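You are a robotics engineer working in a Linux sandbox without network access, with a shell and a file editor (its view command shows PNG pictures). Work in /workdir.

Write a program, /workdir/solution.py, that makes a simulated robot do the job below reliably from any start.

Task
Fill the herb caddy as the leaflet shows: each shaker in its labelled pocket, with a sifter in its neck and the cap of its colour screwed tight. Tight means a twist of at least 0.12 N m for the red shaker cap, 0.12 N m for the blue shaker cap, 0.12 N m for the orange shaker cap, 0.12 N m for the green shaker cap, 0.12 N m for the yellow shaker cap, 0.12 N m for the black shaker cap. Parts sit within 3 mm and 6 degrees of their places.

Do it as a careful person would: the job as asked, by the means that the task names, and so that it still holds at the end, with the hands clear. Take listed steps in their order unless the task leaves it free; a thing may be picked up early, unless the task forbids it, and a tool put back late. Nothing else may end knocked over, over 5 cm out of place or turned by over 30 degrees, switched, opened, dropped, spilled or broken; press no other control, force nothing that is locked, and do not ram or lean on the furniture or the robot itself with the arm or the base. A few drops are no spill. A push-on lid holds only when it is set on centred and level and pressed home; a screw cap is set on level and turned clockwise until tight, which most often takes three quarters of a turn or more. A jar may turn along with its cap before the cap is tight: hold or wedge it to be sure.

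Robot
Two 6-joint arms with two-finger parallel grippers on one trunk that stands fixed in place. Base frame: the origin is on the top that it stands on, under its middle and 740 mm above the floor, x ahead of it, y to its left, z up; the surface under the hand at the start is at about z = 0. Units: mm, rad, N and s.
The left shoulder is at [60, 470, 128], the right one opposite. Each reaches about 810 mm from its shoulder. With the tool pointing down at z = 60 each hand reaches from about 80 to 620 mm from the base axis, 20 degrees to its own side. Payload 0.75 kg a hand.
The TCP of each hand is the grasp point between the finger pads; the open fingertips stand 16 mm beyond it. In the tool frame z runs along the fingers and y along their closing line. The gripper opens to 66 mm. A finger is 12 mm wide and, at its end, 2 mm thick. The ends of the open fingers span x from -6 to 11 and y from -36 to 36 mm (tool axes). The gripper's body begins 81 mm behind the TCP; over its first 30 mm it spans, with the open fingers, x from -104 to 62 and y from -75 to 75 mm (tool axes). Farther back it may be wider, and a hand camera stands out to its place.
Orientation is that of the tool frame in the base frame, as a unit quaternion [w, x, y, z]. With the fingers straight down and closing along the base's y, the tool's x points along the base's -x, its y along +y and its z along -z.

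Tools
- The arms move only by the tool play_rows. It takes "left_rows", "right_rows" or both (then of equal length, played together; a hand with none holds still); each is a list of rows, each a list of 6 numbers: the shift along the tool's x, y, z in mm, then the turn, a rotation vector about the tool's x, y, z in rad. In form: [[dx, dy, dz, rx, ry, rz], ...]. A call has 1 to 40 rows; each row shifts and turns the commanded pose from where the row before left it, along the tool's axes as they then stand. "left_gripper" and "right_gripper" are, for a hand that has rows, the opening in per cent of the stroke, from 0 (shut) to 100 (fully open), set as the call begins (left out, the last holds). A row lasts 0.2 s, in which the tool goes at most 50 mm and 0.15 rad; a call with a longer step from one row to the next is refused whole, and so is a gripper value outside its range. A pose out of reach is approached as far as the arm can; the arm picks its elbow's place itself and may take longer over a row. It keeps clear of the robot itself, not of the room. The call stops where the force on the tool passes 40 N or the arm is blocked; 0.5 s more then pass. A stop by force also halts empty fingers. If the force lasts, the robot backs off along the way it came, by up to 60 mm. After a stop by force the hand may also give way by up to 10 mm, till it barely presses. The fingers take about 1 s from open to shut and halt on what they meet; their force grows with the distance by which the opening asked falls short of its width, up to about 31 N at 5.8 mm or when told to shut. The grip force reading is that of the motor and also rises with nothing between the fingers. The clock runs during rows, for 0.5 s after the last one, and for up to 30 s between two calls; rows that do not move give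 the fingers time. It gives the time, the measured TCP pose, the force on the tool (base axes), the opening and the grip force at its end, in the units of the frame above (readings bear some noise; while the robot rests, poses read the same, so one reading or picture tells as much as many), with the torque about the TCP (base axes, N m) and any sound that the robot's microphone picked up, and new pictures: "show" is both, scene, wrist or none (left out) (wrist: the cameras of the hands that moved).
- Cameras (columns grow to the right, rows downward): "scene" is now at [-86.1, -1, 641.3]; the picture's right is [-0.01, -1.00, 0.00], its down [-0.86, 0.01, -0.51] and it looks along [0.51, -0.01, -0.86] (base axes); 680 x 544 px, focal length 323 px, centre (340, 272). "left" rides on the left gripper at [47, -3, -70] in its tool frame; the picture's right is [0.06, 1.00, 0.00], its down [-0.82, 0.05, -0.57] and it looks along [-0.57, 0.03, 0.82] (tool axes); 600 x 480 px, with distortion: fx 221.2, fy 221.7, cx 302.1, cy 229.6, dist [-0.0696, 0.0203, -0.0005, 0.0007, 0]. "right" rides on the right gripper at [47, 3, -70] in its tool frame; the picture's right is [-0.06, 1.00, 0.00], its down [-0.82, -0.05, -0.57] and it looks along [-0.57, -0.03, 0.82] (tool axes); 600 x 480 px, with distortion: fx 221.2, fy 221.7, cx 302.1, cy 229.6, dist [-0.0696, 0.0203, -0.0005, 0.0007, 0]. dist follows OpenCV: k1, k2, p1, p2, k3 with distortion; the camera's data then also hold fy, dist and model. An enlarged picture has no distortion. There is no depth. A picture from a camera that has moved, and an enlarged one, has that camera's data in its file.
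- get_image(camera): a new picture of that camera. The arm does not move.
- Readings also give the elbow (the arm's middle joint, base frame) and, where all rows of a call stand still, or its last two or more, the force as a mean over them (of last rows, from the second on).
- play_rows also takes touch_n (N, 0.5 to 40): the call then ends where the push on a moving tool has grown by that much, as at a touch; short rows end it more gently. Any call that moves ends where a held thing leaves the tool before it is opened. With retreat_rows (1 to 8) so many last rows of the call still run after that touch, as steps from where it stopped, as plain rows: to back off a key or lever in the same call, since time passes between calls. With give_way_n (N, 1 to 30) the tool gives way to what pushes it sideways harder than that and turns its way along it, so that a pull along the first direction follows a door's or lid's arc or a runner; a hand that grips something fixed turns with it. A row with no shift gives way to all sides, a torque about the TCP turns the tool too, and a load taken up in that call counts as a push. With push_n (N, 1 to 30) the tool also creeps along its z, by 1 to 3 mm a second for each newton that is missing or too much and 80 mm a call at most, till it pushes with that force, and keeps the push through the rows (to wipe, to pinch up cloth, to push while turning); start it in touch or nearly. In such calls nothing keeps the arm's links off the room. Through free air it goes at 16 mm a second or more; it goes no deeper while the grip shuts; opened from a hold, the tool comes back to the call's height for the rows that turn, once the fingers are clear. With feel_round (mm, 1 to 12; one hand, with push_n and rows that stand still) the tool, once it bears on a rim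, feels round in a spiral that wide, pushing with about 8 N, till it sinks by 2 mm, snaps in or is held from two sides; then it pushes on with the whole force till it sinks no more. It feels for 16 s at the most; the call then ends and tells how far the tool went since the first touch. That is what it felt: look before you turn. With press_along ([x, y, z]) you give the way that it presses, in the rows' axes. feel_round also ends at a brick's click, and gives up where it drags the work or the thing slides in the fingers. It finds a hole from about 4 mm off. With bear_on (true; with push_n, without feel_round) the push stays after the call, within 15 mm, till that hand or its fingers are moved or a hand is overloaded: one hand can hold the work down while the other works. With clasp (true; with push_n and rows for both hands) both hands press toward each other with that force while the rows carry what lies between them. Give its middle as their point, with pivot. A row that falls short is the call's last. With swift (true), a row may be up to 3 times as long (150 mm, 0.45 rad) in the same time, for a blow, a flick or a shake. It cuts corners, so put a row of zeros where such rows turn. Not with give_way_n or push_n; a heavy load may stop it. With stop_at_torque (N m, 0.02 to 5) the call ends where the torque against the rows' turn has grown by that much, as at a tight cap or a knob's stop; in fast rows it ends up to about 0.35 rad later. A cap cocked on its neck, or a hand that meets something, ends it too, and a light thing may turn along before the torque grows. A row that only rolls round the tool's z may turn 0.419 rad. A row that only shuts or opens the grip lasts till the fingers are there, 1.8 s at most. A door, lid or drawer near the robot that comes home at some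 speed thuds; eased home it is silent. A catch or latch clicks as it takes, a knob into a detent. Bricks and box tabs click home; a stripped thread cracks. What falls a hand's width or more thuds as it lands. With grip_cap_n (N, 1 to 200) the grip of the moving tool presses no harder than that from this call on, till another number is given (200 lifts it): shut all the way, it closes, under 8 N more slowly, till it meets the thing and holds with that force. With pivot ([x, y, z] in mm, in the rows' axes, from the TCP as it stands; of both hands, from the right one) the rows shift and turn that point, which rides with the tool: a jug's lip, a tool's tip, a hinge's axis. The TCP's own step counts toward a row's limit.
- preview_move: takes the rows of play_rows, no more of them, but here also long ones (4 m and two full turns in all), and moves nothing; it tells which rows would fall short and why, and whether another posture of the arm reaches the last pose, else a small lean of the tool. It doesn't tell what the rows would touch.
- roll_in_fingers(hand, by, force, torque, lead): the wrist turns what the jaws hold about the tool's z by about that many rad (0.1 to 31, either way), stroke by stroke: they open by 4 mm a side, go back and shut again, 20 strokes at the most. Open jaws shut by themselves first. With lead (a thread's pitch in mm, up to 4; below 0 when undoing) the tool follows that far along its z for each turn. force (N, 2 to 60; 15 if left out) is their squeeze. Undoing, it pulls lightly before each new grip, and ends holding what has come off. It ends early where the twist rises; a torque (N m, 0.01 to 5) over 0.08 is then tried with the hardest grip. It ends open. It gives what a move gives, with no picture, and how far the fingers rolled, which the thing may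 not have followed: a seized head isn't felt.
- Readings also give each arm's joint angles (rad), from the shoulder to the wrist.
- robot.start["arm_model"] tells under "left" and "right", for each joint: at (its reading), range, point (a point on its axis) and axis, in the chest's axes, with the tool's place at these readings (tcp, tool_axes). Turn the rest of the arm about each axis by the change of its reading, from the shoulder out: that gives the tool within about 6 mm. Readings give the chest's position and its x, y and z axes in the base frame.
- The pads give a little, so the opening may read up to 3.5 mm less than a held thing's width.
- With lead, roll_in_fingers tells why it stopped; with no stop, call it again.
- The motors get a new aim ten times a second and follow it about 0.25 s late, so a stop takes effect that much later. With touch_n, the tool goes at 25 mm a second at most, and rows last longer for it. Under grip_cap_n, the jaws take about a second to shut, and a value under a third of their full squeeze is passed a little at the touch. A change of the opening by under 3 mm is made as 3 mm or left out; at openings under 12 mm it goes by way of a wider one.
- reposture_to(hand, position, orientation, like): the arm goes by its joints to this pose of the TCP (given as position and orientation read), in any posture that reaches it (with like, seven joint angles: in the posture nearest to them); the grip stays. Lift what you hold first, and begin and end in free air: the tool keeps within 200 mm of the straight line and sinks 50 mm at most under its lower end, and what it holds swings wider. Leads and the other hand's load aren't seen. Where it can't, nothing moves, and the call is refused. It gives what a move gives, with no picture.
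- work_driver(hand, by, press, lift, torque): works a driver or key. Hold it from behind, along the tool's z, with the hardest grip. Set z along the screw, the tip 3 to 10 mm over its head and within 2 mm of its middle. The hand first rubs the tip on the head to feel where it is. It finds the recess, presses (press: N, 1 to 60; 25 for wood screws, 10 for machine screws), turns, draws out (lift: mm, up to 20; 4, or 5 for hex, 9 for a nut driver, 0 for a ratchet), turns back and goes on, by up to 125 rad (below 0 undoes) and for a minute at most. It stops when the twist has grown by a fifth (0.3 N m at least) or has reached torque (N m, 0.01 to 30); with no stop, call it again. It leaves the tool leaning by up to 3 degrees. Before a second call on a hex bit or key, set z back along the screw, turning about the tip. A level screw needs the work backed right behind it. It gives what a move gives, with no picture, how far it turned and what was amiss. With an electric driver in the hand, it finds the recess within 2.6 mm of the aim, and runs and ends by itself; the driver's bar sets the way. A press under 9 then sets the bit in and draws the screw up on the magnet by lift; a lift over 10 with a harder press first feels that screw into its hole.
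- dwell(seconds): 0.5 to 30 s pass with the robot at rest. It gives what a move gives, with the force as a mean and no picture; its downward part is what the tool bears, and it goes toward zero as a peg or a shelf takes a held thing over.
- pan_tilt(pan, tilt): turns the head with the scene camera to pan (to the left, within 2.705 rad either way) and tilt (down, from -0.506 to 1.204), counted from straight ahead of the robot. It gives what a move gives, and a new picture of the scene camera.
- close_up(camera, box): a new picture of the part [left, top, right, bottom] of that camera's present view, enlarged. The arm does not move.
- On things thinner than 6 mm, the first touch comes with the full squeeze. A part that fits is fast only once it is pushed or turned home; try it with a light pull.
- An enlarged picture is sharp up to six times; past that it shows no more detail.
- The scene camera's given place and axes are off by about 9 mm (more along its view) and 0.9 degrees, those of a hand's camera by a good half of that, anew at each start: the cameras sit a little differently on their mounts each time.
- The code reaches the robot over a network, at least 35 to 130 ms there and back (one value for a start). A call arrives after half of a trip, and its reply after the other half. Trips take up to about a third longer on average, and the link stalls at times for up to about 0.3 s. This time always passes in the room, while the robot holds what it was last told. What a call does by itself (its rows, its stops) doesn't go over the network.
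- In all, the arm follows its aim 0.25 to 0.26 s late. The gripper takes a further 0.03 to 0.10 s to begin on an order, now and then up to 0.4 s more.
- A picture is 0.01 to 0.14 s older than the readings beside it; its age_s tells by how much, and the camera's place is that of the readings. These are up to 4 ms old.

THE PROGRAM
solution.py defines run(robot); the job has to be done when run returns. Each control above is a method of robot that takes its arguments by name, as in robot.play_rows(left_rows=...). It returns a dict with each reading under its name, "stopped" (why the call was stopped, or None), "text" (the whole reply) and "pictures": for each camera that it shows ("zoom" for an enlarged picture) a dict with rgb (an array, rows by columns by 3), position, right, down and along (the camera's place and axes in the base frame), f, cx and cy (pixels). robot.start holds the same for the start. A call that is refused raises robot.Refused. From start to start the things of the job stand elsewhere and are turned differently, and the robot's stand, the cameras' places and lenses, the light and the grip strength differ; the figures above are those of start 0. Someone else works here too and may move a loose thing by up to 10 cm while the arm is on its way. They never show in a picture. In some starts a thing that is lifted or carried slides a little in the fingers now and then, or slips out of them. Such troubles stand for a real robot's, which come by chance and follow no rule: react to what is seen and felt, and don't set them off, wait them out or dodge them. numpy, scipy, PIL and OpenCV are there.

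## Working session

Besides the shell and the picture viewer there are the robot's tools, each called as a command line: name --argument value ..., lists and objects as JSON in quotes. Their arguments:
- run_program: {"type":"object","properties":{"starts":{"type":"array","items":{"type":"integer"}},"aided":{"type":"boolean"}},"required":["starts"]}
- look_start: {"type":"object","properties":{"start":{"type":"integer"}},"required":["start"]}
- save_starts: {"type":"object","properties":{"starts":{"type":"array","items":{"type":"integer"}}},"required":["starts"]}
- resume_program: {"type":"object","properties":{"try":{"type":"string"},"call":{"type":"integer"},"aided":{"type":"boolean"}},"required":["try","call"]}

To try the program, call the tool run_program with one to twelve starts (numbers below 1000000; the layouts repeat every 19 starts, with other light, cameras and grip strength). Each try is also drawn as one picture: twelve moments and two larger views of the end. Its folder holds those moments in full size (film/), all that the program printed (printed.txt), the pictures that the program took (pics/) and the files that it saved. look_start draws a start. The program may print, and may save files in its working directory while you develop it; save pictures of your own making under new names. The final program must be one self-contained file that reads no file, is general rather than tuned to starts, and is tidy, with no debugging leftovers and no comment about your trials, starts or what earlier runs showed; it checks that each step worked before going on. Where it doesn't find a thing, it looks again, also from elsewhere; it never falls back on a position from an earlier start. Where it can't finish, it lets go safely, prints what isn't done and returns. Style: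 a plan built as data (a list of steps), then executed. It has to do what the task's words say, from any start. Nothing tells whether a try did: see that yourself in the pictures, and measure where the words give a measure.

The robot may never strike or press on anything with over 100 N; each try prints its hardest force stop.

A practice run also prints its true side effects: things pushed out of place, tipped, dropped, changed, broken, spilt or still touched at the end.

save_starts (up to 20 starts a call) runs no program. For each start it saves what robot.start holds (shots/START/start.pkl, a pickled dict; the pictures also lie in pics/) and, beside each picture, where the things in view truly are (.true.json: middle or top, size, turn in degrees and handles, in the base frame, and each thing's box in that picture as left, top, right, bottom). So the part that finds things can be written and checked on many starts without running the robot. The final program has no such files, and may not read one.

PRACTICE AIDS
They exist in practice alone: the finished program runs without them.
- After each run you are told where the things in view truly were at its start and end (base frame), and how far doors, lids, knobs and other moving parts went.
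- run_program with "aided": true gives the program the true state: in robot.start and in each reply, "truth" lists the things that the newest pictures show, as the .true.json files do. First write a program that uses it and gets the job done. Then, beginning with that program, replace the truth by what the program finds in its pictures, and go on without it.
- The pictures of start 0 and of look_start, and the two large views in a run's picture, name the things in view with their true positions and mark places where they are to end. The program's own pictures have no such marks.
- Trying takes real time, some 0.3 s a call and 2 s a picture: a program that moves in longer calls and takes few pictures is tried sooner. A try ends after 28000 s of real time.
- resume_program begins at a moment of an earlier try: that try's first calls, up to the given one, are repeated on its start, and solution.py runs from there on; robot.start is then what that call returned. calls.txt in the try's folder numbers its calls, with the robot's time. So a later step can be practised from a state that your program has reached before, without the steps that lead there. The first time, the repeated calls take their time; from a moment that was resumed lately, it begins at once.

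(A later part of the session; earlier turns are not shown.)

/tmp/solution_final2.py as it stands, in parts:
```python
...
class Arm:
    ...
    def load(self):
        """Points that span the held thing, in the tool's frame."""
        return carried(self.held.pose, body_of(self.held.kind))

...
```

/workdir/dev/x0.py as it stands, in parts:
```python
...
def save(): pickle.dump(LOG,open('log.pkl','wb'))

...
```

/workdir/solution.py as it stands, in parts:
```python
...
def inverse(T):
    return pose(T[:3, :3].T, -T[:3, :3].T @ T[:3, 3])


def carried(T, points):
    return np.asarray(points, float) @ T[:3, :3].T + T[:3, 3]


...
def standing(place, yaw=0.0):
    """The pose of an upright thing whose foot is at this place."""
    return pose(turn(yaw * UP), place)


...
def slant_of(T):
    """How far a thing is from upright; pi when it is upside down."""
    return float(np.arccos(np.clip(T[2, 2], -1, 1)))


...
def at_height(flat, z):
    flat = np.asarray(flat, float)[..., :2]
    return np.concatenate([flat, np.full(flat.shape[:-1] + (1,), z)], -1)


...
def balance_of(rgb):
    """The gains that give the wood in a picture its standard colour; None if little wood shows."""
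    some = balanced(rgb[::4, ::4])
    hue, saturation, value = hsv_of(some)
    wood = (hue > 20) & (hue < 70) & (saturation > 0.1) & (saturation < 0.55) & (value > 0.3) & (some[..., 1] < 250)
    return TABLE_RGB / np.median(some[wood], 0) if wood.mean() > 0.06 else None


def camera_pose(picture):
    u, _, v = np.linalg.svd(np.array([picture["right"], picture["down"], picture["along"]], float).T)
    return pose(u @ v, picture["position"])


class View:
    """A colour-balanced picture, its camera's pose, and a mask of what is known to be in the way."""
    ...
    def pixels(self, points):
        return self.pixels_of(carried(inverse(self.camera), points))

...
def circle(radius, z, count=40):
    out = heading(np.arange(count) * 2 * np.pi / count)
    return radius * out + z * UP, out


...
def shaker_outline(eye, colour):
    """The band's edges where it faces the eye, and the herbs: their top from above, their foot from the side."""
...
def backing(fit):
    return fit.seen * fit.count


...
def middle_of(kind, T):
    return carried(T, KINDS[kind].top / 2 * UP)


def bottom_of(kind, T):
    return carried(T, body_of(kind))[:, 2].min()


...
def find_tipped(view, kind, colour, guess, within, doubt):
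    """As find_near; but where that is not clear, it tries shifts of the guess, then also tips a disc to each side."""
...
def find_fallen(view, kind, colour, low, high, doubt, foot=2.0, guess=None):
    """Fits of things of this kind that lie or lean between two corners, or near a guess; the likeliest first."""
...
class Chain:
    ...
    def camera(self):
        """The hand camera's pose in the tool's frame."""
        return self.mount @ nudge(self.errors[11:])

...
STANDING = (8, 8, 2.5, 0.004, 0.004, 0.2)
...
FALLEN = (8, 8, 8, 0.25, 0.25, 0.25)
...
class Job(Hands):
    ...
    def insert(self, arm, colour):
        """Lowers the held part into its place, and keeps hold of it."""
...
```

View /tmp/m504.png

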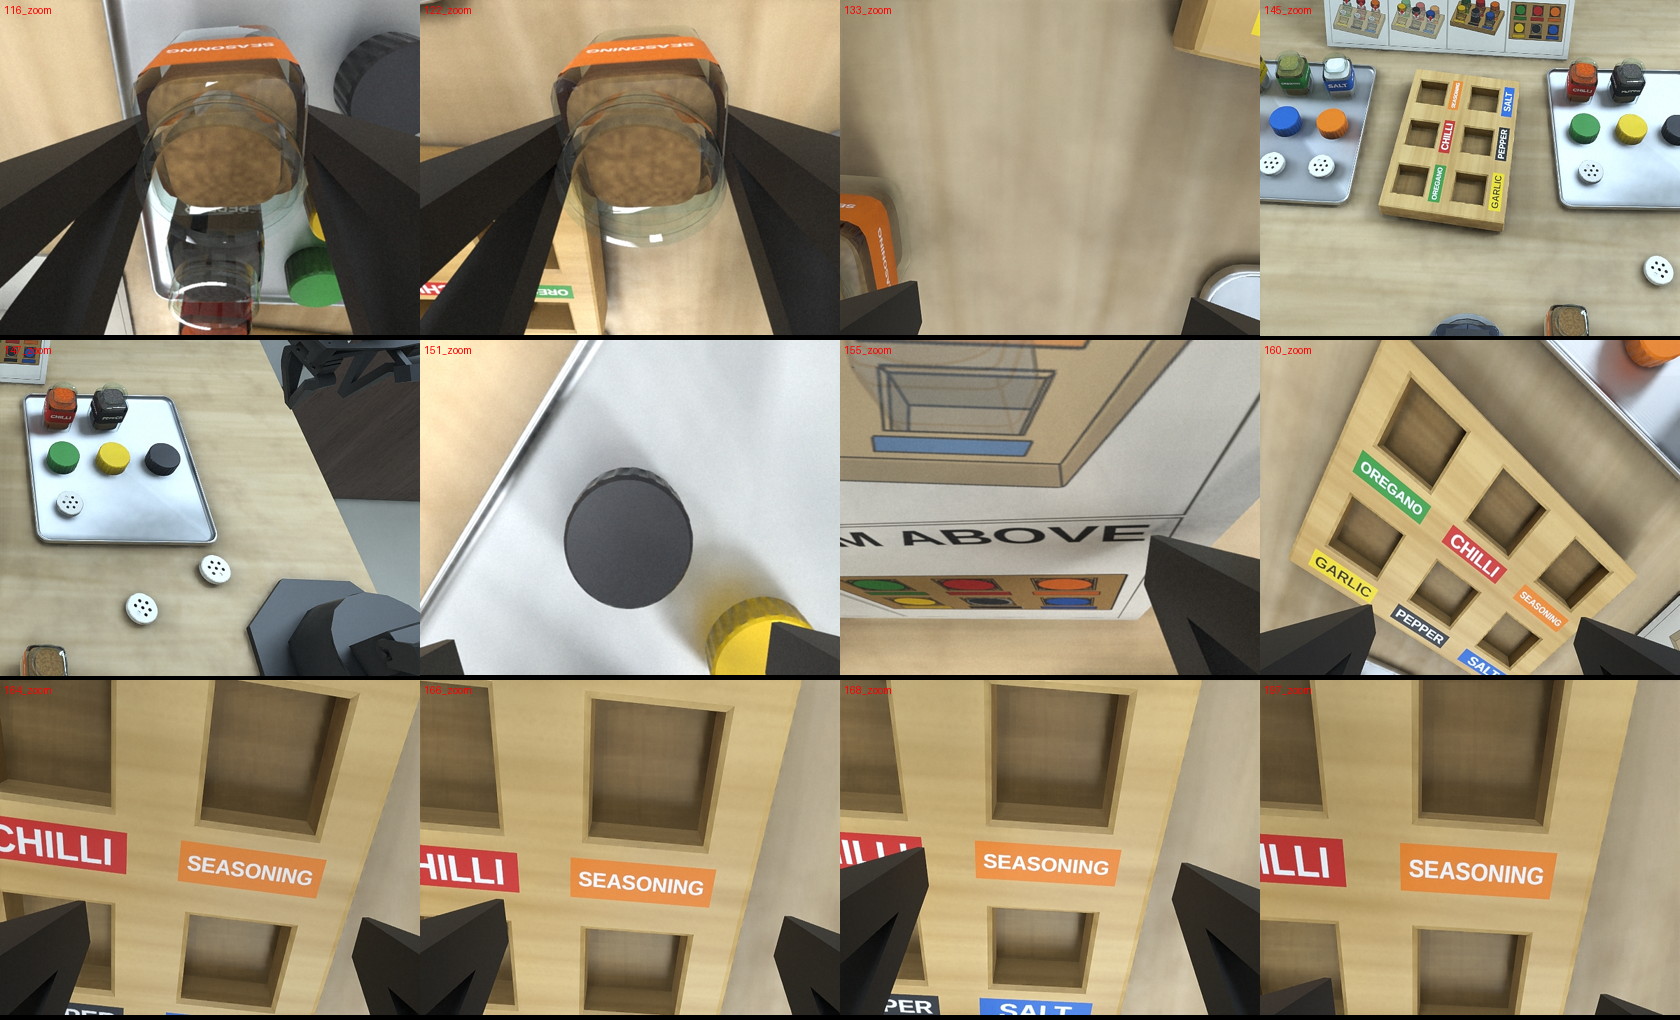

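```bash
cd /workdir && cat src/p2_vision.py
```

```text
# ------------------------------------------------------------------ pictures

TABLE_RGB = np.array([200.0, 175.0, 135.0])
# hue, its tolerance, least saturation
TINTS = {"red": (0, 10, 0.42), "orange": (25, 7, 0.58), "yellow": (51, 7, 0.55),
         "green": (128, 26, 0.25), "blue": (218, 16, 0.42)}


def hsv_of(rgb):
    flat = np.ascontiguousarray(rgb, np.float32).reshape(1, -1, 3) / 255
    return np.moveaxis(cv2.cvtColor(flat, cv2.COLOR_RGB2HSV).reshape(np.shape(rgb)), -1, 0)


def likeness(kind, rgb):
    """How much each colour is of a kind, from 0 to 1."""
    if kind == "any":
        return np.ones(np.shape(rgb)[:-1])
    if kind.startswith("not "):
        return 1 - likeness(kind[4:], rgb)
    hue, saturation, value = hsv_of(rgb)

    def near(middle, tolerance):
        return ramp(-np.abs(wrapped(hue - middle, 360)), -1.6 * tolerance, -0.8 * tolerance)

    if kind == "black":
        return ramp(-value, -0.5, -0.4) * ramp(-saturation * value, -0.13, -0.09)
    if kind == "white":
        return ramp(-saturation, -0.25, -0.15) * ramp(value, 0.2, 0.3)
    if kind == "table":
        return np.maximum(likeness("wood", rgb), ramp(value, 0.86, 0.92) * ramp(-saturation, -0.3, -0.2))
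    if kind == "wood":
        return (near(38, 11) * ramp(saturation, 0.13, 0.2) * ramp(-saturation, -0.72, -0.62)
                * ramp(value, 0.25, 0.35))
    middle, tolerance, least = TINTS[kind]
    return near(middle, tolerance) * ramp(saturation, least - 0.05, least + 0.08) * ramp(value, 0.1, 0.16)


def meeting(inner, outer, within, beyond):
    """How well the colours on the two sides of an edge are of the kinds expected there.

    Three kinds are relative to the outer side: "dark", "bright", and "slate", which is darker or bluer.
    """
    if inner not in ("dark", "bright", "slate"):
        return likeness(inner, within) * likeness(outer, beyond)
    rise = np.log((beyond.mean(-1) + 8) / (within.mean(-1) + 8))
    if inner == "slate":
        warmth, outer_warmth = (np.log((rgb[..., 0] + 8) / (rgb[..., 2] + 8)) for rgb in (within, beyond))
        return ramp(rise + outer_warmth - warmth, 0.05, 0.3) * ramp(-warmth, -0.3, -0.15)
    return ramp(rise if inner == "dark" else -rise, 0.05, 0.3)


def balanced(rgb, gains=(1, 1, 1)):
    """A picture times its gains, in which overexposed wood and orange have their red back."""
    red, green, blue = np.moveaxis(np.asarray(rgb, np.float32) * np.asarray(gains, np.float32), -1, 0)
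    hue = np.where(blue > 0.55 * green, 40, np.where(green - blue < 0.72 * (red - blue), 27, 60))
    restored = np.maximum(red, blue + (green - blue) * 60 / hue).astype(np.float32)
    return np.stack([np.where(rgb[..., 0] >= 244, restored, red), green, blue], -1)


def balance_of(rgb):
    """The gains that give the wood in a picture its standard colour; None if little wood shows."""
    some = balanced(rgb[::4, ::4])
    hue, saturation, value = hsv_of(some)
    wood = (hue > 20) & (hue < 70) & (saturation > 0.1) & (saturation < 0.55) & (value > 0.3) & (some[..., 1] < 250)
    return TABLE_RGB / np.median(some[wood], 0) if wood.mean() > 0.06 else None


def camera_pose(picture):
    u, _, v = np.linalg.svd(np.array([picture["right"], picture["down"], picture["along"]], float).T)
    return pose(u @ v, picture["position"])


class View:
    """A colour-balanced picture, its camera's pose, and a mask of what is known to be in the way."""

    def __init__(self, picture, camera, gains):
        self.image = balanced(picture["rgb"], gains)
        glare = ramp(picture["rgb"].min(2, keepdims=True).astype(np.float32), 205, 240)
        self.image += glare * (self.image.max(2, keepdims=True) - self.image)
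        self.focal = np.array([picture["f"], picture.get("fy", picture["f"])], float)
        self.centre = np.array([picture["cx"], picture["cy"]], float) - 0.5
        self.distortion = picture.get("dist")
        self.camera = camera
        self.size = np.array(self.image.shape[1::-1])
        self.clear = np.ones(self.image.shape[:2], np.float32)
        self.maps = {}

    def pixels_of(self, local):
        """Pixels of points given in the camera's frame."""
        flat = local[..., :2] / np.maximum(local[..., 2:], 1.0)
        if self.distortion is not None:
            k1, k2, p1, p2, k3 = self.distortion
            x, y = np.moveaxis(np.clip(flat, -4, 4), -1, 0)
            r2 = np.minimum(x * x + y * y, 4.5)
            k = 1 + r2 * (k1 + r2 * (k2 + r2 * k3))
            flat = np.stack([x * k + 2 * p1 * x * y + p2 * (r2 + 2 * x * x),
                             y * k + p1 * (r2 + 2 * y * y) + 2 * p2 * x * y], -1)
        return np.clip(flat * self.focal + self.centre, -20000, 20000)

    def pixels(self, points):
        return self.pixels_of(carried(inverse(self.camera), points))

    def sample(self, pixels, image=None):
        image = self.image if image is None else image
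        flat = pixels.reshape(-1, 2).astype(np.float32)
        rows = np.vstack([flat, np.zeros((512 - len(flat) % 512, 2), np.float32)]).reshape(-1, 512, 2)
        values = cv2.remap(image, rows, None, cv2.INTER_LINEAR, borderMode=cv2.BORDER_CONSTANT)
        return values.reshape((-1,) + image.shape[2:])[:len(flat)].reshape(pixels.shape[:-1] + image.shape[2:])

    def share(self, kind, points):
        """How much the picture shows this kind of colour at each point."""
        if kind not in self.maps:
            self.maps[kind] = likeness(kind, cv2.GaussianBlur(self.image, (0, 0), 0.7)).astype(np.float32)
        pixels = self.pixels(points)
        return self.sample(pixels, self.maps[kind]) * self.sample(pixels, self.clear)

    def shows(self, points):
        return self.sample(self.pixels(points), self.clear) > 0.99

    def without(self, bodies):
        """The same view with convex bodies, each given by points, masked."""
        view = copy.copy(self)
        view.clear = self.clear.copy()
        for points in bodies:
            local = carried(inverse(self.camera), points)
            if local[:, 2].min() > 3:
                hull = cv2.convexHull(np.round(self.pixels_of(local)).astype(np.int32))
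                cv2.fillConvexPoly(view.clear, hull, 0)
                cv2.polylines(view.clear, [hull], True, 0, 5)
        return view

    def box_round(self, points):
        """The part of the picture that holds these points, as close_up takes it."""
        pixels = self.pixels(points).reshape(-1, 2)
        low, high = np.clip(pixels.min(0), 0, self.size - 20), np.clip(pixels.max(0), 20, self.size)
        return [int(low[0]), int(low[1]), int(np.ceil(high[0])), int(np.ceil(high[1]))]


# ------------------------------------------------------------------ outlines

# Points on an edge, its direction there, a direction to its outer side, the colours on both sides,
# and how many pixels from the edge these are read at least.
Edge = namedtuple("Edge", "points along out inner outer margin", defaults=[1.5])


def circle(radius, z, count=40):
    out = heading(np.arange(count) * 2 * np.pi / count)
    return radius * out + z * UP, out


def rounded_square(half, corner, z):
    """Points round a square with round corners, and their outward normals."""
    straight = half - corner
    bend = heading(np.radians([15, 35, 55, 75]))
    side = np.array([[half, y, 0] for y in np.linspace(-straight, straight, 11)])
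    points = np.vstack([side, [straight, straight, 0] + corner * bend])
    out = np.vstack([np.tile([1.0, 0, 0], (len(side), 1)), bend])
    quarters = [turn(k * np.pi / 2 * UP).T for k in range(4)]
    return np.vstack([points @ q for q in quarters]) + z * UP, np.vstack([out @ q for q in quarters])


def facing(points, out, eye):
    """The cosine between a wall's normal and the way to the eye."""
    way = eye - points
    return np.sum(out * way, 1) / np.linalg.norm(way, axis=1)


def flanks(points, out, eye, heights, inner, outer):
    """The two upright edges along which a wall of this cross-section ends for the eye."""
    across = np.cross(UP, eye) / max(np.hypot(*eye[:2]), 1e-6)
    way = points[:, :2] - eye[:2]
    angle = np.arctan2(way @ across[:2], way @ -eye[:2] / max(np.hypot(*eye[:2]), 1e-6))
    if np.ptp(angle) > 2.2:
        return []
    ends = [angle.argmin(), angle.argmax()]
    return [Edge(at_height(points[i], 0) + np.outer(heights, UP), np.tile(UP, (len(heights), 1)),
                 np.tile(out[i], (len(heights), 1)), inner, outer) for i in ends]


def caddy_outline(eye, colour=None):
    edges = []
    for name, pocket in POCKETS.items():
        rim = ([(x, s * LABEL_HALF[1], 0, s) for s in (-1, 1) for x in np.linspace(-26, 26, 14)]
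               + [(s * LABEL_HALF[0], y, s, 0) for s in (-1, 1) for y in np.linspace(-6, 6, 6)])
        rim = np.array(rim, float)
        out = at_height(rim[:, 2:], 0)
        edges.append(Edge(at_height(rim[:, :2] + pocket + LABEL_SHIFT, CADDY_TOP),
                          np.cross(UP, out), out, name, "wood", 2.0))
    return edges


def shaker_outline(eye, colour):
    """The band's edges where it faces the eye, and the herbs: their top from above, their foot from the side."""
    side_on = eye[2] - HERB_TOP < 0.6 * np.hypot(*eye[:2])
    sides = ("slate" if side_on else "dark", "bright") if colour == "black" else (colour, "not " + colour)
    points, out = rounded_square(SHAKER_HALF, SHAKER_CORNER, 0)
    along = np.cross(UP, out)
    edges = flanks(points, out, eye, np.linspace(BAND[0] + 3, BAND[1] - 3, 8), *sides)
    for z, way in zip(BAND, (-UP, UP)):
        seen = facing(points + z * UP, out, eye) > 0.1
        edges.append(Edge(points[seen] + z * UP, along[seen], np.tile(way, (seen.sum(), 1)), *sides))
    if side_on:
        points = rounded_square(HERB_HALF, HERB_CORNER, HERB_FOOT)[0]
        seen = facing(points, out, eye) * np.sign(eye[2] - HERB_FOOT) > 0.1
        sides = sides if colour == "black" else ("any", "any")
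        return [*edges, *flanks(points, out, eye, np.linspace(HERB_FOOT + 3, BAND[0] - 3, 6), *sides),
                Edge(points[seen], along[seen], np.tile(-UP, (seen.sum(), 1)), *sides)]
    seen = np.abs(facing(points + BAND[1] * UP, out, eye) + 0.14) < 0.14
    edges.append(Edge(points[seen] + BAND[1] * UP, along[seen], out[seen], "dark", "bright"))
    points, out = rounded_square(HERB_HALF, HERB_CORNER, HERB_TOP)
    seen = facing(points, out, eye) > -0.25
    return edges + [Edge(points[seen], along[seen], out[seen], "bright", "dark")]


def ring(radius, z, count, seen, rise, inner, outer):
    """The part of a circle that `seen` picks by its points and normals; `rise` tips its outer side up."""
    points, out = circle(radius, z, count)
    picked = seen(points, out)
    return Edge(points[picked], np.cross(UP, out[picked]), out[picked] + rise * UP, inner, outer)


def rim_outline(eye, radius, top, bevel, inner, outer, count):
    """A disc's bevelled rim: its silhouette, and the bevel's lower edge where the wall faces the eye."""
    if eye[2] < top:
        return [ring(radius - bevel / 2, top - bevel / 4, count,
                     lambda *wall: facing(*wall, eye) > 0.05, 1, inner, outer)]
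    rim, out = circle(radius, top - bevel, count)
    near = facing(rim, out, eye)
    rim += np.where(facing(rim, out + UP, eye)[:, None] < 0, bevel * (UP - out), 0)
    return [Edge(rim[seen], np.cross(UP, out[seen]), way[seen], inner, beyond)
            for seen, way, beyond in ((near < 0, out, outer), (near > 0.08, out - UP, "any"))]


def underside_outline(eye, radius, z, count, inner, outer):
    """The silhouette of a disc's lower edge."""
    side = np.sign(eye[2] - z)
    return ring(radius, z, count, lambda *wall: side * facing(*wall, eye) > 0.05, -1, inner, outer)


def mouth_outline(eye, radius, count):
    """The edge between a hollow's shadow and the bright rim round it, if the eye looks into it."""
    return ring(radius, 0, count, lambda points, out: points[:, 2] > eye[2], 0, "dark", "bright")


def sifter_outline(eye, colour=None):
    points, out = circle(HOLE_RADIUS, SIFTER_TOP - PLATE * (eye[2] < SIFTER_TOP), 10)
    points = (np.vstack([np.zeros(3), circle(HOLE_RING, 0, 6)[0]])[:, None] + points).reshape(-1, 3)
    out = np.tile(out, (7, 1))
    edges = rim_outline(eye, SIFTER_RADIUS, SIFTER_TOP, SIFTER_BEVEL, "white", "any", 32)
    if eye[2] - SIFTER_TOP > 0.4 * np.hypot(*eye[:2]):
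        return [Edge(points, np.cross(UP, out), out, "any", "white"), *edges]
    at_mouth = points + (eye - points) * points[:, 2:] / np.maximum(points[:, 2:] - eye[2], 1)
    seen = apart(at_mouth, np.zeros(2)) < PLUG_BORE - 1
    for radius, heights in ((SIFTER_RADIUS, np.linspace(7, 12.5, 5)), (PLUG_RADIUS, np.linspace(1.5, 5, 3))):
        edges += flanks(*circle(radius, 0, 72), eye, heights, "white", "any")
    return [Edge(points[seen], np.cross(UP, out[seen]), out[seen], "any", "white"), *edges,
            underside_outline(eye, SIFTER_RADIUS, PLUG_TOP, 32, "white", "any"),
            underside_outline(eye, PLUG_RADIUS, 0, 32, "white", "any"), mouth_outline(eye, PLUG_BORE, 32)]


def cap_outline(eye, colour):
    """A cap is glossy: at its foot any colour will do, and from close by a black one is merely dark."""
    sides = ("dark", "bright") if colour == "black" and np.linalg.norm(eye) < 125 else (colour, "not " + colour)
    return [*flanks(*circle(CAP_RADIUS, 0, 72), eye, np.linspace(3, CAP_TOP - 4, 6), *sides),
            underside_outline(eye, CAP_RADIUS, 0.9, 72, "any", "any" if sides[0] == "dark" else sides[1]),
            mouth_outline(eye, CAP_BORE, 48), *rim_outline(eye, CAP_RADIUS, CAP_TOP, CAP_BEVEL, *sides, 72)]


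Kind = namedtuple("Kind", "outline top width symmetry")
KINDS = {"caddy": Kind(caddy_outline, CADDY_TOP, 2 * CADDY_HALF[0], 2 * np.pi),
         "shaker": Kind(shaker_outline, SHAKER_TOP, 2 * SHAKER_HALF, np.pi / 2),
         "sifter": Kind(sifter_outline, SIFTER_TOP, 2 * SIFTER_RADIUS, np.pi / 3),
         "cap": Kind(cap_outline, CAP_TOP, 2 * CAP_RADIUS, None)}


def body_of(kind):
    """Points that span a thing, in its own frame."""
    if kind == "caddy":
        return np.vstack([at_height(grid([-1, 1], [-1, 1]).reshape(-1, 2) * CADDY_HALF, z) for z in (0, CADDY_TOP)])
    if kind == "shaker":
        return np.vstack([rounded_square(SHAKER_HALF, SHAKER_CORNER, z)[0] for z in (0, 64)]
                         + [circle(18, SHAKER_TOP, 16)[0]])
    if kind == "sifter":
        rings = (PLUG_RADIUS, 0), (SIFTER_RADIUS, PLUG_TOP), (SIFTER_RADIUS, SIFTER_TOP)
        return np.vstack([circle(radius, z, 24)[0] for radius, z in rings])
    return np.vstack([circle(CAP_RADIUS, z, 24)[0] for z in (0, CAP_TOP)])


# ------------------------------------------------------------------ fitting an outline

# seen: the share of the edge points in view that were found; count: how many that is;
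# firmness: the information that the picture gave on a nudge of the pose.
Fit = namedtuple("Fit", "pose seen count firmness")


def trace(view, T, edge, reach):
    """Looks across an edge, `reach` mm to each side, for where its two colours meet."""
< truncated lines 298-368 >
...s.shape[-1]), []
    while len(order) and len(chosen) < most:
        chosen.append(order[0])
        order = order[np.hypot(*(flat[order, :2] - flat[order[0], :2]).T) > spacing]
    return chosen


def spot_caddy(view, colour, low, high, foot):
    """Rough poses of the caddy: where labels of the right colours lie in bare wood."""
    cell, border = 2, 70
    places = grid(np.arange(low[0] - cell * border, high[0] + cell * border, cell),
                  np.arange(low[1] - cell * border, high[1] + cell * border, cell))
    top = at_height(places, foot + CADDY_TOP)
    maps = {kind: cv2.blur(view.share(kind, top), (3, 3)) for kind in (*POCKETS, "wood")}
    inner = places[border:-border, border:-border]

    def layer(kind, offset):
        i, j = border + np.round(offset / cell).astype(int)
        return maps[kind][i:i + inner.shape[0], j:j + inner.shape[1]]

    yaws = np.radians(np.arange(0, 360, 4))
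    scores = []
    for yaw in yaws:
        rotation, score = turn(yaw * UP)[:2, :2], 0
        for name, pocket in POCKETS.items():
            for x in (-22, 0, 22):
                middle = pocket + LABEL_SHIFT + [x, 0]
                ink = sum(layer(name, rotation @ (middle + [0, y])) for y in (-5, 5))
                wood = np.minimum(*(layer("wood", rotation @ (middle + [0, y])) for y in (-11, 11)))
                score = score + ink * (0.2 + wood)
        scores.append(score)
    best, score = np.argmax(scores, 0), np.max(scores, 0)
    return [standing(at_height(inner.reshape(-1, 2)[i], foot), yaws[best.ravel()[i]])
            for i in peaks(score, inner, max(2.0, 0.6 * score.max()), 30, 3)]


def spot_shaker(view, colour, low, high, foot):
    """Rough poses of a shaker: where its band shows on the faces that are turned to the camera."""
    places = at_height(grid(np.arange(low[0], high[0], 3), np.arange(low[1], high[1], 3)).reshape(-1, 2), foot)
    way = view.camera[:3, 3] - places
    front = places + SHAKER_HALF * heading(np.arctan2(way[:, 1], way[:, 0]))
    places = places[sum(view.share(colour, front + z * UP) for z in (BAND[0] + 4, BAND[1] - 4)) > 1]
    if not len(places):
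        return []
    yaws = np.radians(np.arange(0, 90, 10))
    points, out = (part[::2] for part in rounded_square(SHAKER_HALF, SHAKER_CORNER, 0))
    herbs = 0.5 if colour == "black" else -1
    layers = ((BAND[0] - 4, herbs), (BAND[0] + 3, 1), (BAND[1] - 3, 1), (BAND[1] + 5, herbs))
    scores = []
    for yaw in yaws:
        wall, normal = (part @ turn(yaw * UP).T for part in (points, out))
        wall = places[:, None] + wall
        way = view.camera[:3, 3] - wall - np.mean(BAND) * UP
        slant = np.sum(way * normal, 2) / np.linalg.norm(way, axis=2)
        front, behind = ramp(slant, 0.05, 0.4), slant < 0.1
        band = sum(weight * view.share(colour, wall + z * UP) for z, weight in layers)
        beyond = 1 - view.share("not " + colour, wall + 4 * normal + BAND[1] * UP)
        scores.append(np.sum(band * front, 1) / (front.sum(1) + 1) / (2 + max(2 * herbs, 0))
                      - np.sum(beyond * behind, 1) / (behind.sum(1) + 1))
    best, score = np.argmax(scores, 0), np.max(scores, 0)
    return [standing(places[i], yaws[best[i]] + twist)
            for i in peaks(score, places, 0.2, 6, 8) for twist in (0, np.pi / 4)]


def spot_sifter(view, colour, low, high, foot):
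    """Rough poses of sifters: where the pattern of holes shows in white."""
    cell, half = 0.7, 17
    places = grid(np.arange(low[0] - 12, high[0] + 12, cell), np.arange(low[1] - 12, high[1] + 12, cell))
    points = at_height(places, foot + SIFTER_TOP)
    rgb = cv2.GaussianBlur(view.sample(view.pixels(points)), (0, 0), 0.6)
    plate = cv2.medianBlur(np.clip(0.8 * rgb, 0, 255).astype(np.uint8), 13)
    spots = np.minimum(np.linalg.norm(0.8 * rgb - plate, axis=2), 40).astype(np.float32)
    patch = grid(*[cell * np.arange(-half, half + 1)] * 2)
    yaws = np.radians(np.arange(0, 60, 7.5))
    scores = []
    for yaw in yaws:
        holes = np.vstack([np.zeros(3), HOLE_RING * heading(yaw + np.arange(6) * np.pi / 3)])[:, :2]
        pattern = 1 - ramp(np.linalg.norm(patch[:, :, None] - holes, axis=3).min(2), 1.3, 3.0)
        scores.append(cv2.matchTemplate(spots, pattern.astype(np.float32), cv2.TM_CCOEFF_NORMED))
    inner = np.s_[half:-half, half:-half]
    white = cv2.blur(view.share("white", points), (2 * half, 2 * half))[inner]
    best, score = np.argmax(scores, 0), np.max(scores, 0) * ramp(white, 0.3, 0.55)
    return [standing(at_height(places[inner].reshape(-1, 2)[i], foot), yaws[best.ravel()[i]])
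            for i in peaks(score, places[inner], 0.5, 25, 12)]


def spot_cap(view, colour, low, high, foot):
    """Rough poses of a cap: where a disc of its colour ends on the side away from the camera."""
    places = at_height(grid(np.arange(low[0], high[0], 2), np.arange(low[1], high[1], 2)).reshape(-1, 2), foot)
    places = places[view.share(colour, places + CAP_TOP * UP) > 0.5]
    if not len(places):
        return []
    disc = np.vstack([circle(18, CAP_TOP, 16)[0], circle(9, CAP_TOP, 6)[0]])
    away = places - view.camera[:3, 3]
    beyond = 26 * heading(np.arctan2(away[:, 1], away[:, 0])[:, None] + np.radians(np.arange(-100, 101, 20)))
    score = (view.share(colour, places[:, None] + disc).mean(1)
             - view.share(colour, places[:, None] + beyond + CAP_TOP * UP).mean(1))
    return [standing(places[i]) for i in peaks(score, places, 0.5, 25, 4)]


SPOTTERS = {"caddy": spot_caddy, "shaker": spot_shaker, "sifter": spot_sifter, "cap": spot_cap}
LEAST_SEEN = {"caddy": 0.45, "shaker": 0.48, "sifter": 0.6, "cap": 0.45}
CLEARLY_SEEN = {"shaker": 0.62, "sifter": 0.85, "cap": 0.8}
# A thing that slants by more than this has fallen over.
LEANING = 0.45


def find(view, kind, colour, low, high, doubt, foot=2.0, guess=None):
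    """Fits of the things of this kind that stand between two corners, the clearest first.

    A guess is tried as well, and gives the height and the tilt that the fits are drawn to.
    """
    reaches = (1.5, 1.2, 1, 0.8) if kind == "sifter" else (5, 4, 3, 2, 1.2, 0.8)
    roughs = [] if guess is not None and slant_of(guess) > LEANING else SPOTTERS[kind](view, colour, low, high, foot)
    if guess is not None:
        roughs = [guess] + [like(guess, rough, KINDS[kind].symmetry) for rough in roughs]
    fits = [fit_outline(view, kind, colour, rough, doubt, reaches) for rough in roughs]
    return sorted((fit for fit in fits if fit.seen >= LEAST_SEEN[kind] and fit.count >= 20), key=clarity, reverse=True)


def clarity(fit):
    return fit.seen * np.sqrt(fit.count)


def backing(fit):
    return fit.seen * fit.count


def likelihood(fit):
    """A fit's backing, raised if the thing stands or lies flat."""
    return backing(fit) * (1.2 if abs(wrapped(slant_of(fit.pose), np.pi / 2)) < 0.16 else 1)


def like(guess, rough, symmetry):
    """The guess, moved to a rough place and turned to the nearest match of its heading."""
    twist = wrapped(yaw_of(rough) - yaw_of(guess), symmetry) if symmetry else 0.0
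    return pose(guess[:3, :3] @ turn(twist * UP), at_height(rough[:3, 3], guess[2, 3]))


def find_near(view, kind, colour, guess, within, doubt):
    """The clearest fit of a thing that is thought to be within some mm of a pose, or None."""
    place = guess[:3, 3]
    fits = find(view, kind, colour, place[:2] - within, place[:2] + within, doubt, place[2], guess)
    return fits[0] if fits else None


# ------------------------------------------------------------------ things that have fallen over

# The slants, in degrees, at which a fallen thing is sought.
SLANTS = {"shaker": (15, 30, 50, 70, 90, 110), "sifter": (25, 55, 90, 125, 155, 180),
          "cap": (25, 55, 90, 125, 155, 180)}


def middle_of(kind, T):
    return carried(T, KINDS[kind].top / 2 * UP)


def bottom_of(kind, T):
    return carried(T, body_of(kind))[:, 2].min()


def resting(kind, rotation, place, floor):
    """The pose of a thing, so turned, with its middle over a place and its lowest point on a floor."""
    T = pose(rotation)
    return pose(rotation, at_height(place - middle_of(kind, T), floor - bottom_of(kind, T)))


def agreement(view, kind, colour, T, shifts):
    """How well the picture shows a thing's outline at this pose, for each of some shifts."""
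    scores = []
    for edge in KINDS[kind].outline(carried(inverse(T), view.camera[:3, 3]), colour):
        within, beyond = (view.pixels(carried(T, edge.points + side * edge.out) + shifts[:, None]) for side in (-2, 2))
        if len(edge.points):
            within, beyond, clear = view.sample(within), view.sample(beyond), view.sample(within, view.clear)
            jump = ramp(np.linalg.norm(within - beyond, axis=2), 10, 40)
            scores.append(clear * jump * meeting(edge.inner, edge.outer, within, beyond))
    return np.hstack(scores).mean(1)


def level_shifts(within, step):
    return at_height(grid(*[np.arange(-within, within + 0.1, step)] * 2).reshape(-1, 2), 0)


def likeliest(view, kind, colour, roughs, shifts, count):
    """The rough poses that agree best with the picture, each at its best shift."""
    scores = np.array([agreement(view, kind, colour, T, shifts) for T in roughs])
    return [shifted(roughs[k], shifts[scores[k].argmax()]) for k in np.argsort(-scores.max(1))[:count]]


def tipped(kind, T, angles):
    """A thing's pose, tipped about its middle to eight sides by each of these angles."""
    return [T @ about(KINDS[kind].top / 2 * UP, turn(angle * side))
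            for angle in angles for side in heading(np.arange(8) * np.pi / 4)]


def find_tipped(view, kind, colour, guess, within, doubt):
    """As find_near; but where that is not clear, it tries shifts of the guess, then also tips a disc to each side."""
    best = find_near(view, kind, colour, guess, within, doubt)
    shifts, groups = level_shifts(within, min(within / 6, 2)), [([guess], doubt)]
    if kind != "shaker":
        groups.append((tipped(kind, guess, [0.17, 0.34, 0.51]), (3, 3, 3, 0.1, 0.1, 0.15)))
    for roughs, leeway in groups:
        if best is None or best.seen < CLEARLY_SEEN[kind]:
            fit = max((fit_outline(view, kind, colour, rough, leeway, (2.5, 2, 1.5, 1.2, 1, 0.8))
                       for rough in likeliest(view, kind, colour, roughs, shifts, 8)), key=backing)
            if fit.seen >= CLEARLY_SEEN[kind] and backing(fit) > (20 if best is None else 1.1 * backing(best)):
                best = fit
    return best


def find_held(view, kind, colour, guess, tool, trust):
    """The fit of a thing that is centred between the pads, or None.

    It counts as having slid or swung there only if that fits `trust` times as well as the guess.
    """
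    best = fit_outline(view, kind, colour, guess, (2, 1, 2, 0.015, 0.01, 0.1), (3, 2.5, 2, 1.5, 1.2, 1, 0.8), tool)
    swung = [about(tool[:3, 3], turn(pitch * tool[:3, 1])) @ guess for pitch in np.arange(-0.64, 0.65, 0.08)]
    slides = grid(np.arange(-10, 11, 2), np.arange(-10, 21, 2)).reshape(-1, 2) @ tool[:3, [0, 2]].T
    other = max((fit_outline(view, kind, colour, rough, (3, 1, 3, 0.015, 0.05, 0.1), (2, 1.5, 1.2, 1, 0.8), tool)
                 for rough in likeliest(view, kind, colour, swung, slides, 8)), key=backing)
    best = other if backing(other) > trust * backing(best) else best
    return best if best.seen >= LEAST_SEEN[kind] and best.count >= 20 else None


def right_way_round(view, T):
    """A lying shaker's pose, or that pose turned end for end: its herbs reach on from the band to its foot."""
    front = heading(bearing(carried(inverse(T), view.camera[:3, 3])))

    def colours(offsets):
        spots = grid(np.arange(-12, 13, 2), np.mean(BAND) + np.asarray(offsets)).reshape(-1, 2)
        points = carried(T, 16 * front + spots[:, :1] * np.cross(UP, front) + spots[:, 1:] * UP)
        return np.log(view.sample(view.pixels(points)) + 10)

    def herb_share(side):
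        change = colours(side * np.arange(26, 34)) - np.median(colours([-18, -16, 16, 18]), 0)
        return np.mean(ramp(-np.linalg.norm(3 * change - 2 * change.mean(1, keepdims=True), axis=1), -0.4, -0.1))

    return T if herb_share(-1) > herb_share(1) else T @ about(np.mean(BAND) * UP, turn([np.pi, 0, 0]))


def right_way_up(view, T):
    """A cap's pose, or that pose turned over: from above, its hollow is darker than the rim round it."""
    over = about(CAP_TOP / 2 * UP, turn([np.pi, 0, 0]))
    upright = T if T[2, 2] > 0 else T @ over
    rim, inside = (view.sample(view.pixels(carried(upright, circle(radius, CAP_TOP)[0]))).mean(-1) + 8
                   for radius in (CAP_BORE + 0.7, CAP_BORE - 2.5))
    return upright @ over if np.median(rim / inside) > 1.2 else upright


def is_filled(view, colour, T):
    """Whether a cap's outline is filled with its colour, as a label's is not."""
    points = carried(T, np.vstack([circle(radius, z, 12)[0] for radius in (9, 18) for z in (3, CAP_TOP - 3)]))
    return view.share(colour, points).sum() > 0.4 * view.shows(points).sum()


def find_fallen(view, kind, colour, low, high, doubt, foot=2.0, guess=None):
    """Fits of things of this kind that lie or lean between two corners, or near a guess; the likeliest first."""
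    places = at_height(grid(np.arange(low[0], high[0], 3), np.arange(low[1], high[1], 3)), foot + KINDS[kind].top / 2)
    blots = cv2.blur(view.share(colour or "white", places), (9, 9))
    if kind == "sifter":
        grey = np.log(view.sample(view.pixels(places)).mean(-1) + 10)
        blots *= ramp(cv2.blur(np.abs(cv2.Laplacian(grey, -1)), (7, 7)), 0.0, 0.4)
    groups = [] if guess is None else [[guess], tipped(kind, guess, [0.17])]
    for place in places.reshape(-1, 3)[peaks(blots, places, 0.3, 25, 8)]:
        for slant in np.radians(SLANTS[kind]):
            yaws = np.radians(np.arange(0, 360 if np.sin(slant) > 0.1 else 60, 15))
            spins = np.arange(4 if kind == "shaker" and slant < 1 else 1) * np.pi / 8
            groups.append([resting(kind, turn(yaw * UP) @ turn([0, slant, 0]) @ turn(spin * UP), place, foot)
                           for yaw in yaws for spin in spins])

    def fits_of(roughs, shifts):
        for rough in likeliest(view, kind, colour, roughs, shifts, 3):
            T = fit_outline(view, kind, colour, rough, doubt, (3, 2.5, 2)).pose
            T = right_way_round(view, T) if kind == "shaker" and slant_of(T) > 0.9 else T
            yield fit_outline(view, kind, colour, T, doubt, (2, 1.5, 1.2, 0.8))

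    fits = [fit for roughs in groups for fit in fits_of(roughs, level_shifts(15, 2.5))]
    for best in sorted(fits, key=backing)[-2:]:
        fits += [fit for rough in tipped(kind, best.pose, [0.17]) for fit in fits_of([rough], level_shifts(3, 1.5))]
    fits = [fit for fit in fits if fit.seen >= 0.58 and fit.count >= 40]
    return sorted((fit for fit in fits if kind != "cap" or is_filled(view, colour, fit.pose)),
                  key=likelihood, reverse=True)
```

```bash
cd /workdir && sed -n 296,372p src/p2_vision.py; grep -n "BAND\|LABEL_\|POCKETS =\|CADDY_\|HERB_" src/p1_geometry.py; cat runs/073_start504/pics/164_zoom.json; python3 - <<'P'
import pickle,glob
f=sorted(glob.glob('shots/*/start.pkl'))[0]; s=pickle.load(open(f,'rb'))
for side in('left','right'): print(side,s['arm_model'][side]['range'],s['arm_model'][side]['at'])
P
```

```text
def trace(view, T, edge, reach):
    """Looks across an edge, `reach` mm to each side, for where its two colours meet."""
    points = carried(T, edge.points)
    here = view.pixels(points)
    along = view.pixels(points + 0.1 * edge.along @ T[:3, :3].T) - here
    normal = along[:, ::-1] * [1, -1] / (np.linalg.norm(along, axis=1, keepdims=True) + 1e-9)
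    normal *= np.sign(np.sum(normal * (view.pixels(points + 0.1 * edge.out @ T[:3, :3].T) - here), 1))[:, None]
    scale = view.focal[0] / max(np.mean(carried(inverse(view.camera), points)[:, 2]), 20.0)
    span = max(reach * scale, 1.5)
    step = max(0.5, span / 24)
    side = int(np.ceil(max(edge.margin, 0.45 * scale) / step))
    half = int(np.ceil(span / step))
    offsets = step * np.arange(-half - side - 2, half + side + 3)
    across = here[:, None] + offsets[None, :, None] * normal[:, None]
    colours, clear = view.sample(across), view.sample(across, view.clear) > 0.99
    change = np.linalg.norm(np.gradient(colours, axis=1), axis=2)
    at = np.arange(side + 2, len(offsets) - side - 2)
    merit = (meeting(edge.inner, edge.outer, colours[:, at - side], colours[:, at + side])
             * clear[:, at - side] * clear[:, at + side]
             * (change[:, at] >= change[:, at - 1]) * (change[:, at] >= change[:, at + 1]))
    jump = np.linalg.norm(colours[:, at + side] - colours[:, at - side], axis=2)
    score = merit * np.minimum(jump, 50) * (1 - 0.5 * (offsets[at] / (span + step)) ** 2)
    best, rows = score.argmax(1), np.arange(len(points))
    peak = at[best][:, None] + np.arange(-2, 3)
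    weight = change[rows[:, None], peak] ** 2 + 1e-6
    offset = np.sum(weight * offsets[peak], 1) / weight.sum(1)
    found = (merit[rows, best] > 0.25) & (jump[rows, best] > (6 if edge.inner == "slate" else 10))
    middle = len(offsets) // 2
    visible = clear[:, middle - side] & clear[:, middle + side]
    return here + offset[:, None] * normal, normal, found, visible, np.full(len(points), scale)


def fit_outline(view, kind, colour, guess, doubt, reaches, frame=None):
    """Fits a thing's pose to its edges, looking for them ever nearer to where they are expected.

    doubt gives how far the pose may lie from the guess, as a nudge in a given frame or else in the thing's own.
    """
    own = np.eye(4) if frame is None else inverse(frame) @ guess
    scaled = np.block([[own[:3, :3], np.cross(own[:3, 3], own[:3, :3].T).T], [np.zeros((3, 3)), own[:3, :3]]])
    scaled /= np.asarray(doubt, float)[:, None]
    T, prior = guess, scaled.T @ scaled
    for reach in reaches:
        edges = KINDS[kind].outline(carried(inverse(T), view.camera[:3, 3]), colour)
        traces = [(edge.points,) + trace(view, T, edge, reach) for edge in edges if len(edge.points)]
        points, target, normal, found, visible, scale = (np.concatenate(part) for part in zip(*traces))
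        if found.sum() < 8:
            return Fit(guess, 0.0, 0, np.zeros((6, 6)))

        def misses(at):
            return np.sum((target - view.pixels(carried(at, points))) * normal, 1)

        for _ in range(3):
            miss = misses(T)
            steps = np.diag([0.02] * 3 + [0.0004] * 3)
            slope = np.stack([(miss - misses(T @ nudge(step))) / step.sum() for step in steps], 1)
            noise = np.maximum(0.4, 0.12 * scale)
            spread = max(1.0, 1.2 * np.median(np.abs(miss / noise)[found]))
            weight = found / (1 + (miss / noise / spread / 2.5) ** 2) ** 2 / (noise * spread) ** 2
            weight *= min(1.0, 40 / found.sum())
            firmness = slope.T @ (slope * weight[:, None])
            pull = prior @ nudge_of(inverse(guess) @ T)
            T = T @ nudge(np.linalg.solve(firmness + prior, slope.T @ (weight * miss) - pull))
    good = found & (np.abs(misses(T)) < np.maximum(0.9, 0.45 * scale))
    return Fit(T, good.sum() / max(visible.sum(), good.sum(), 1), int(good.sum()), firmness)


# ------------------------------------------------------------------ finding things

def peaks(score, places, least, spacing, most):
    """The indices of the best scores that lie at least `spacing` apart."""
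    order = np.argsort(-score, axis=None)[:4000]
    order = order[score.ravel()[order] > least]
    flat, chosen = places.reshape(-1, places.shape[-1]), []
    while len(order) and len(chosen) < most:
        chosen.append(order[0])
        order = order[np.hypot(*(flat[order, :2] - flat[order[0], :2]).T) > spacing]
    return chosen
18:POCKETS = {"green": (-76, 48), "red": (0, 48), "orange": (76, 48),
20:CADDY_HALF, CADDY_TOP, POCKET_FLOOR = np.array([120.0, 85.0]), 34.0, 12.0
21:LABEL_HALF, LABEL_SHIFT = np.array([28.0, 8.0]), np.array([0.0, -37.6])
22:SHAKER_HALF, SHAKER_TOP, SHAKER_CORNER, BAND = 21.15, 74.0, 7.2, (26.4, 52.4)
23:HERB_HALF, HERB_CORNER, HERB_FOOT, HERB_TOP = 18.6, 7.5, 4.5, 55.4
{"position": [356.4, 93.2, 202.1], "right": [0.9994, 0.034, -0.0126], "down": [0.0352, -0.8272, 0.5607], "along": [0.0087, -0.5608, -0.8279], "f": 648.9, "cx": 309.9, "cy": 450.9, "age_s": 0.022}left [[-3.05433, 3.05433], [-1.81514, 1.22173], [0.0, 0.0], [0.03491, 3.10669], [-3.05433, 3.05433], [-1.8326, 2.19911], [-3.05433, 3.05433]] [0.97459, 0.6901, 0.0, 0.54105, 0.00105, 1.92911, 0.96831]
right [[-3.05433, 3.05433], [-1.81514, 1.22173], [0.0, 0.0], [0.03491, 3.10669], [-3.05433, 3.05433], [-1.8326, 2.19911], [-3.05433, 3.05433]] [0.6929, 0.05603, 0.0, 1.51582, 0.00105, 1.58406, 0.68836]
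```

```bash
cd /workdir && cat > dev/z9.py <<'P'
import sys,json,numpy as np,cv2
from PIL import Image
sys.path.insert(0,'/workdir')
from solution import *
np.set_printoptions(precision=1,suppress=True)
D='/workdir/runs/073_start504/pics/'
def load(n,g=None):
    p=json.load(open(D+n+'.json')); p['rgb']=np.array(Image.open(D+n+'.png').convert('RGB'))
    gains=balance_of(p['rgb']) if g is None else g
    return View(p,camera_pose(p),gains),p
g=balance_of(np.array(Image.open(D+'102_left.png').convert('RGB')))
out=[]
for n in('164_zoom','166_zoom','168_zoom','197_zoom','200_zoom'):
    v,p=load(n,g)
    ray=v.camera[:3,:3]@np.r_[(v.size/2-v.centre)/v.focal,1]; place=v.camera[:3,3]+ray*(45-v.camera[2,3])/ray[2]
    fits=[('up',f) for fl in (12,34) for f in [find_tipped(v,'shaker','orange',standing(at_height(place,fl)),20,STANDING)] if f]
    fits+=[('fallen',f) for fl in (2,12,34) for f in find_fallen(v,'shaker','orange',place[:2]-30,place[:2]+30,FALLEN,fl)[:1]]
    im=p['rgb'].copy()
    for w,f in fits: print(n,w,middle_of('shaker',f.pose),'slant %.0f bottom %.0f seen %.2f n %d'%(np.degrees(slant_of(f.pose)),bottom_of('shaker',f.pose),f.seen,f.count))
    for w,f in sorted(fits,key=lambda x:backing(x[1]))[-1:]:
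        for e in shaker_outline(carried(inverse(f.pose),v.camera[:3,3]),'orange'):
            for q in v.pixels(carried(f.pose,e.points)): cv2.circle(im,tuple(int(a) for a in q),3,(0,0,255),-1)
    out.append(cv2.resize(im,(500,400)))
Image.fromarray(np.vstack([np.hstack(out[:3]),np.hstack(out[3:]+[0*out[0]])])).save('/tmp/fp.png')
P
python3 dev/z9.py
```

```text
164_zoom fallen [366.1  44.5  55.5] slant 83 bottom 30 seen 0.61 n 50
166_zoom fallen [372.4  59.9  47.8] slant 95 bottom 24 seen 0.59 n 62
166_zoom fallen [369.2  47.   56.7] slant 82 bottom 31 seen 0.61 n 50
197_zoom fallen [367.6  35.8  56.3] slant 85 bottom 32 seen 0.61 n 50
197_zoom fallen [367.6  35.8  56.3] slant 85 bottom 32 seen 0.61 n 50
200_zoom fallen [368.5  22.1  54.4] slant 71 bottom 21 seen 0.62 n 51
200_zoom fallen [368.4  21.8  54.2] slant 72 bottom 21 seen 0.60 n 49
```

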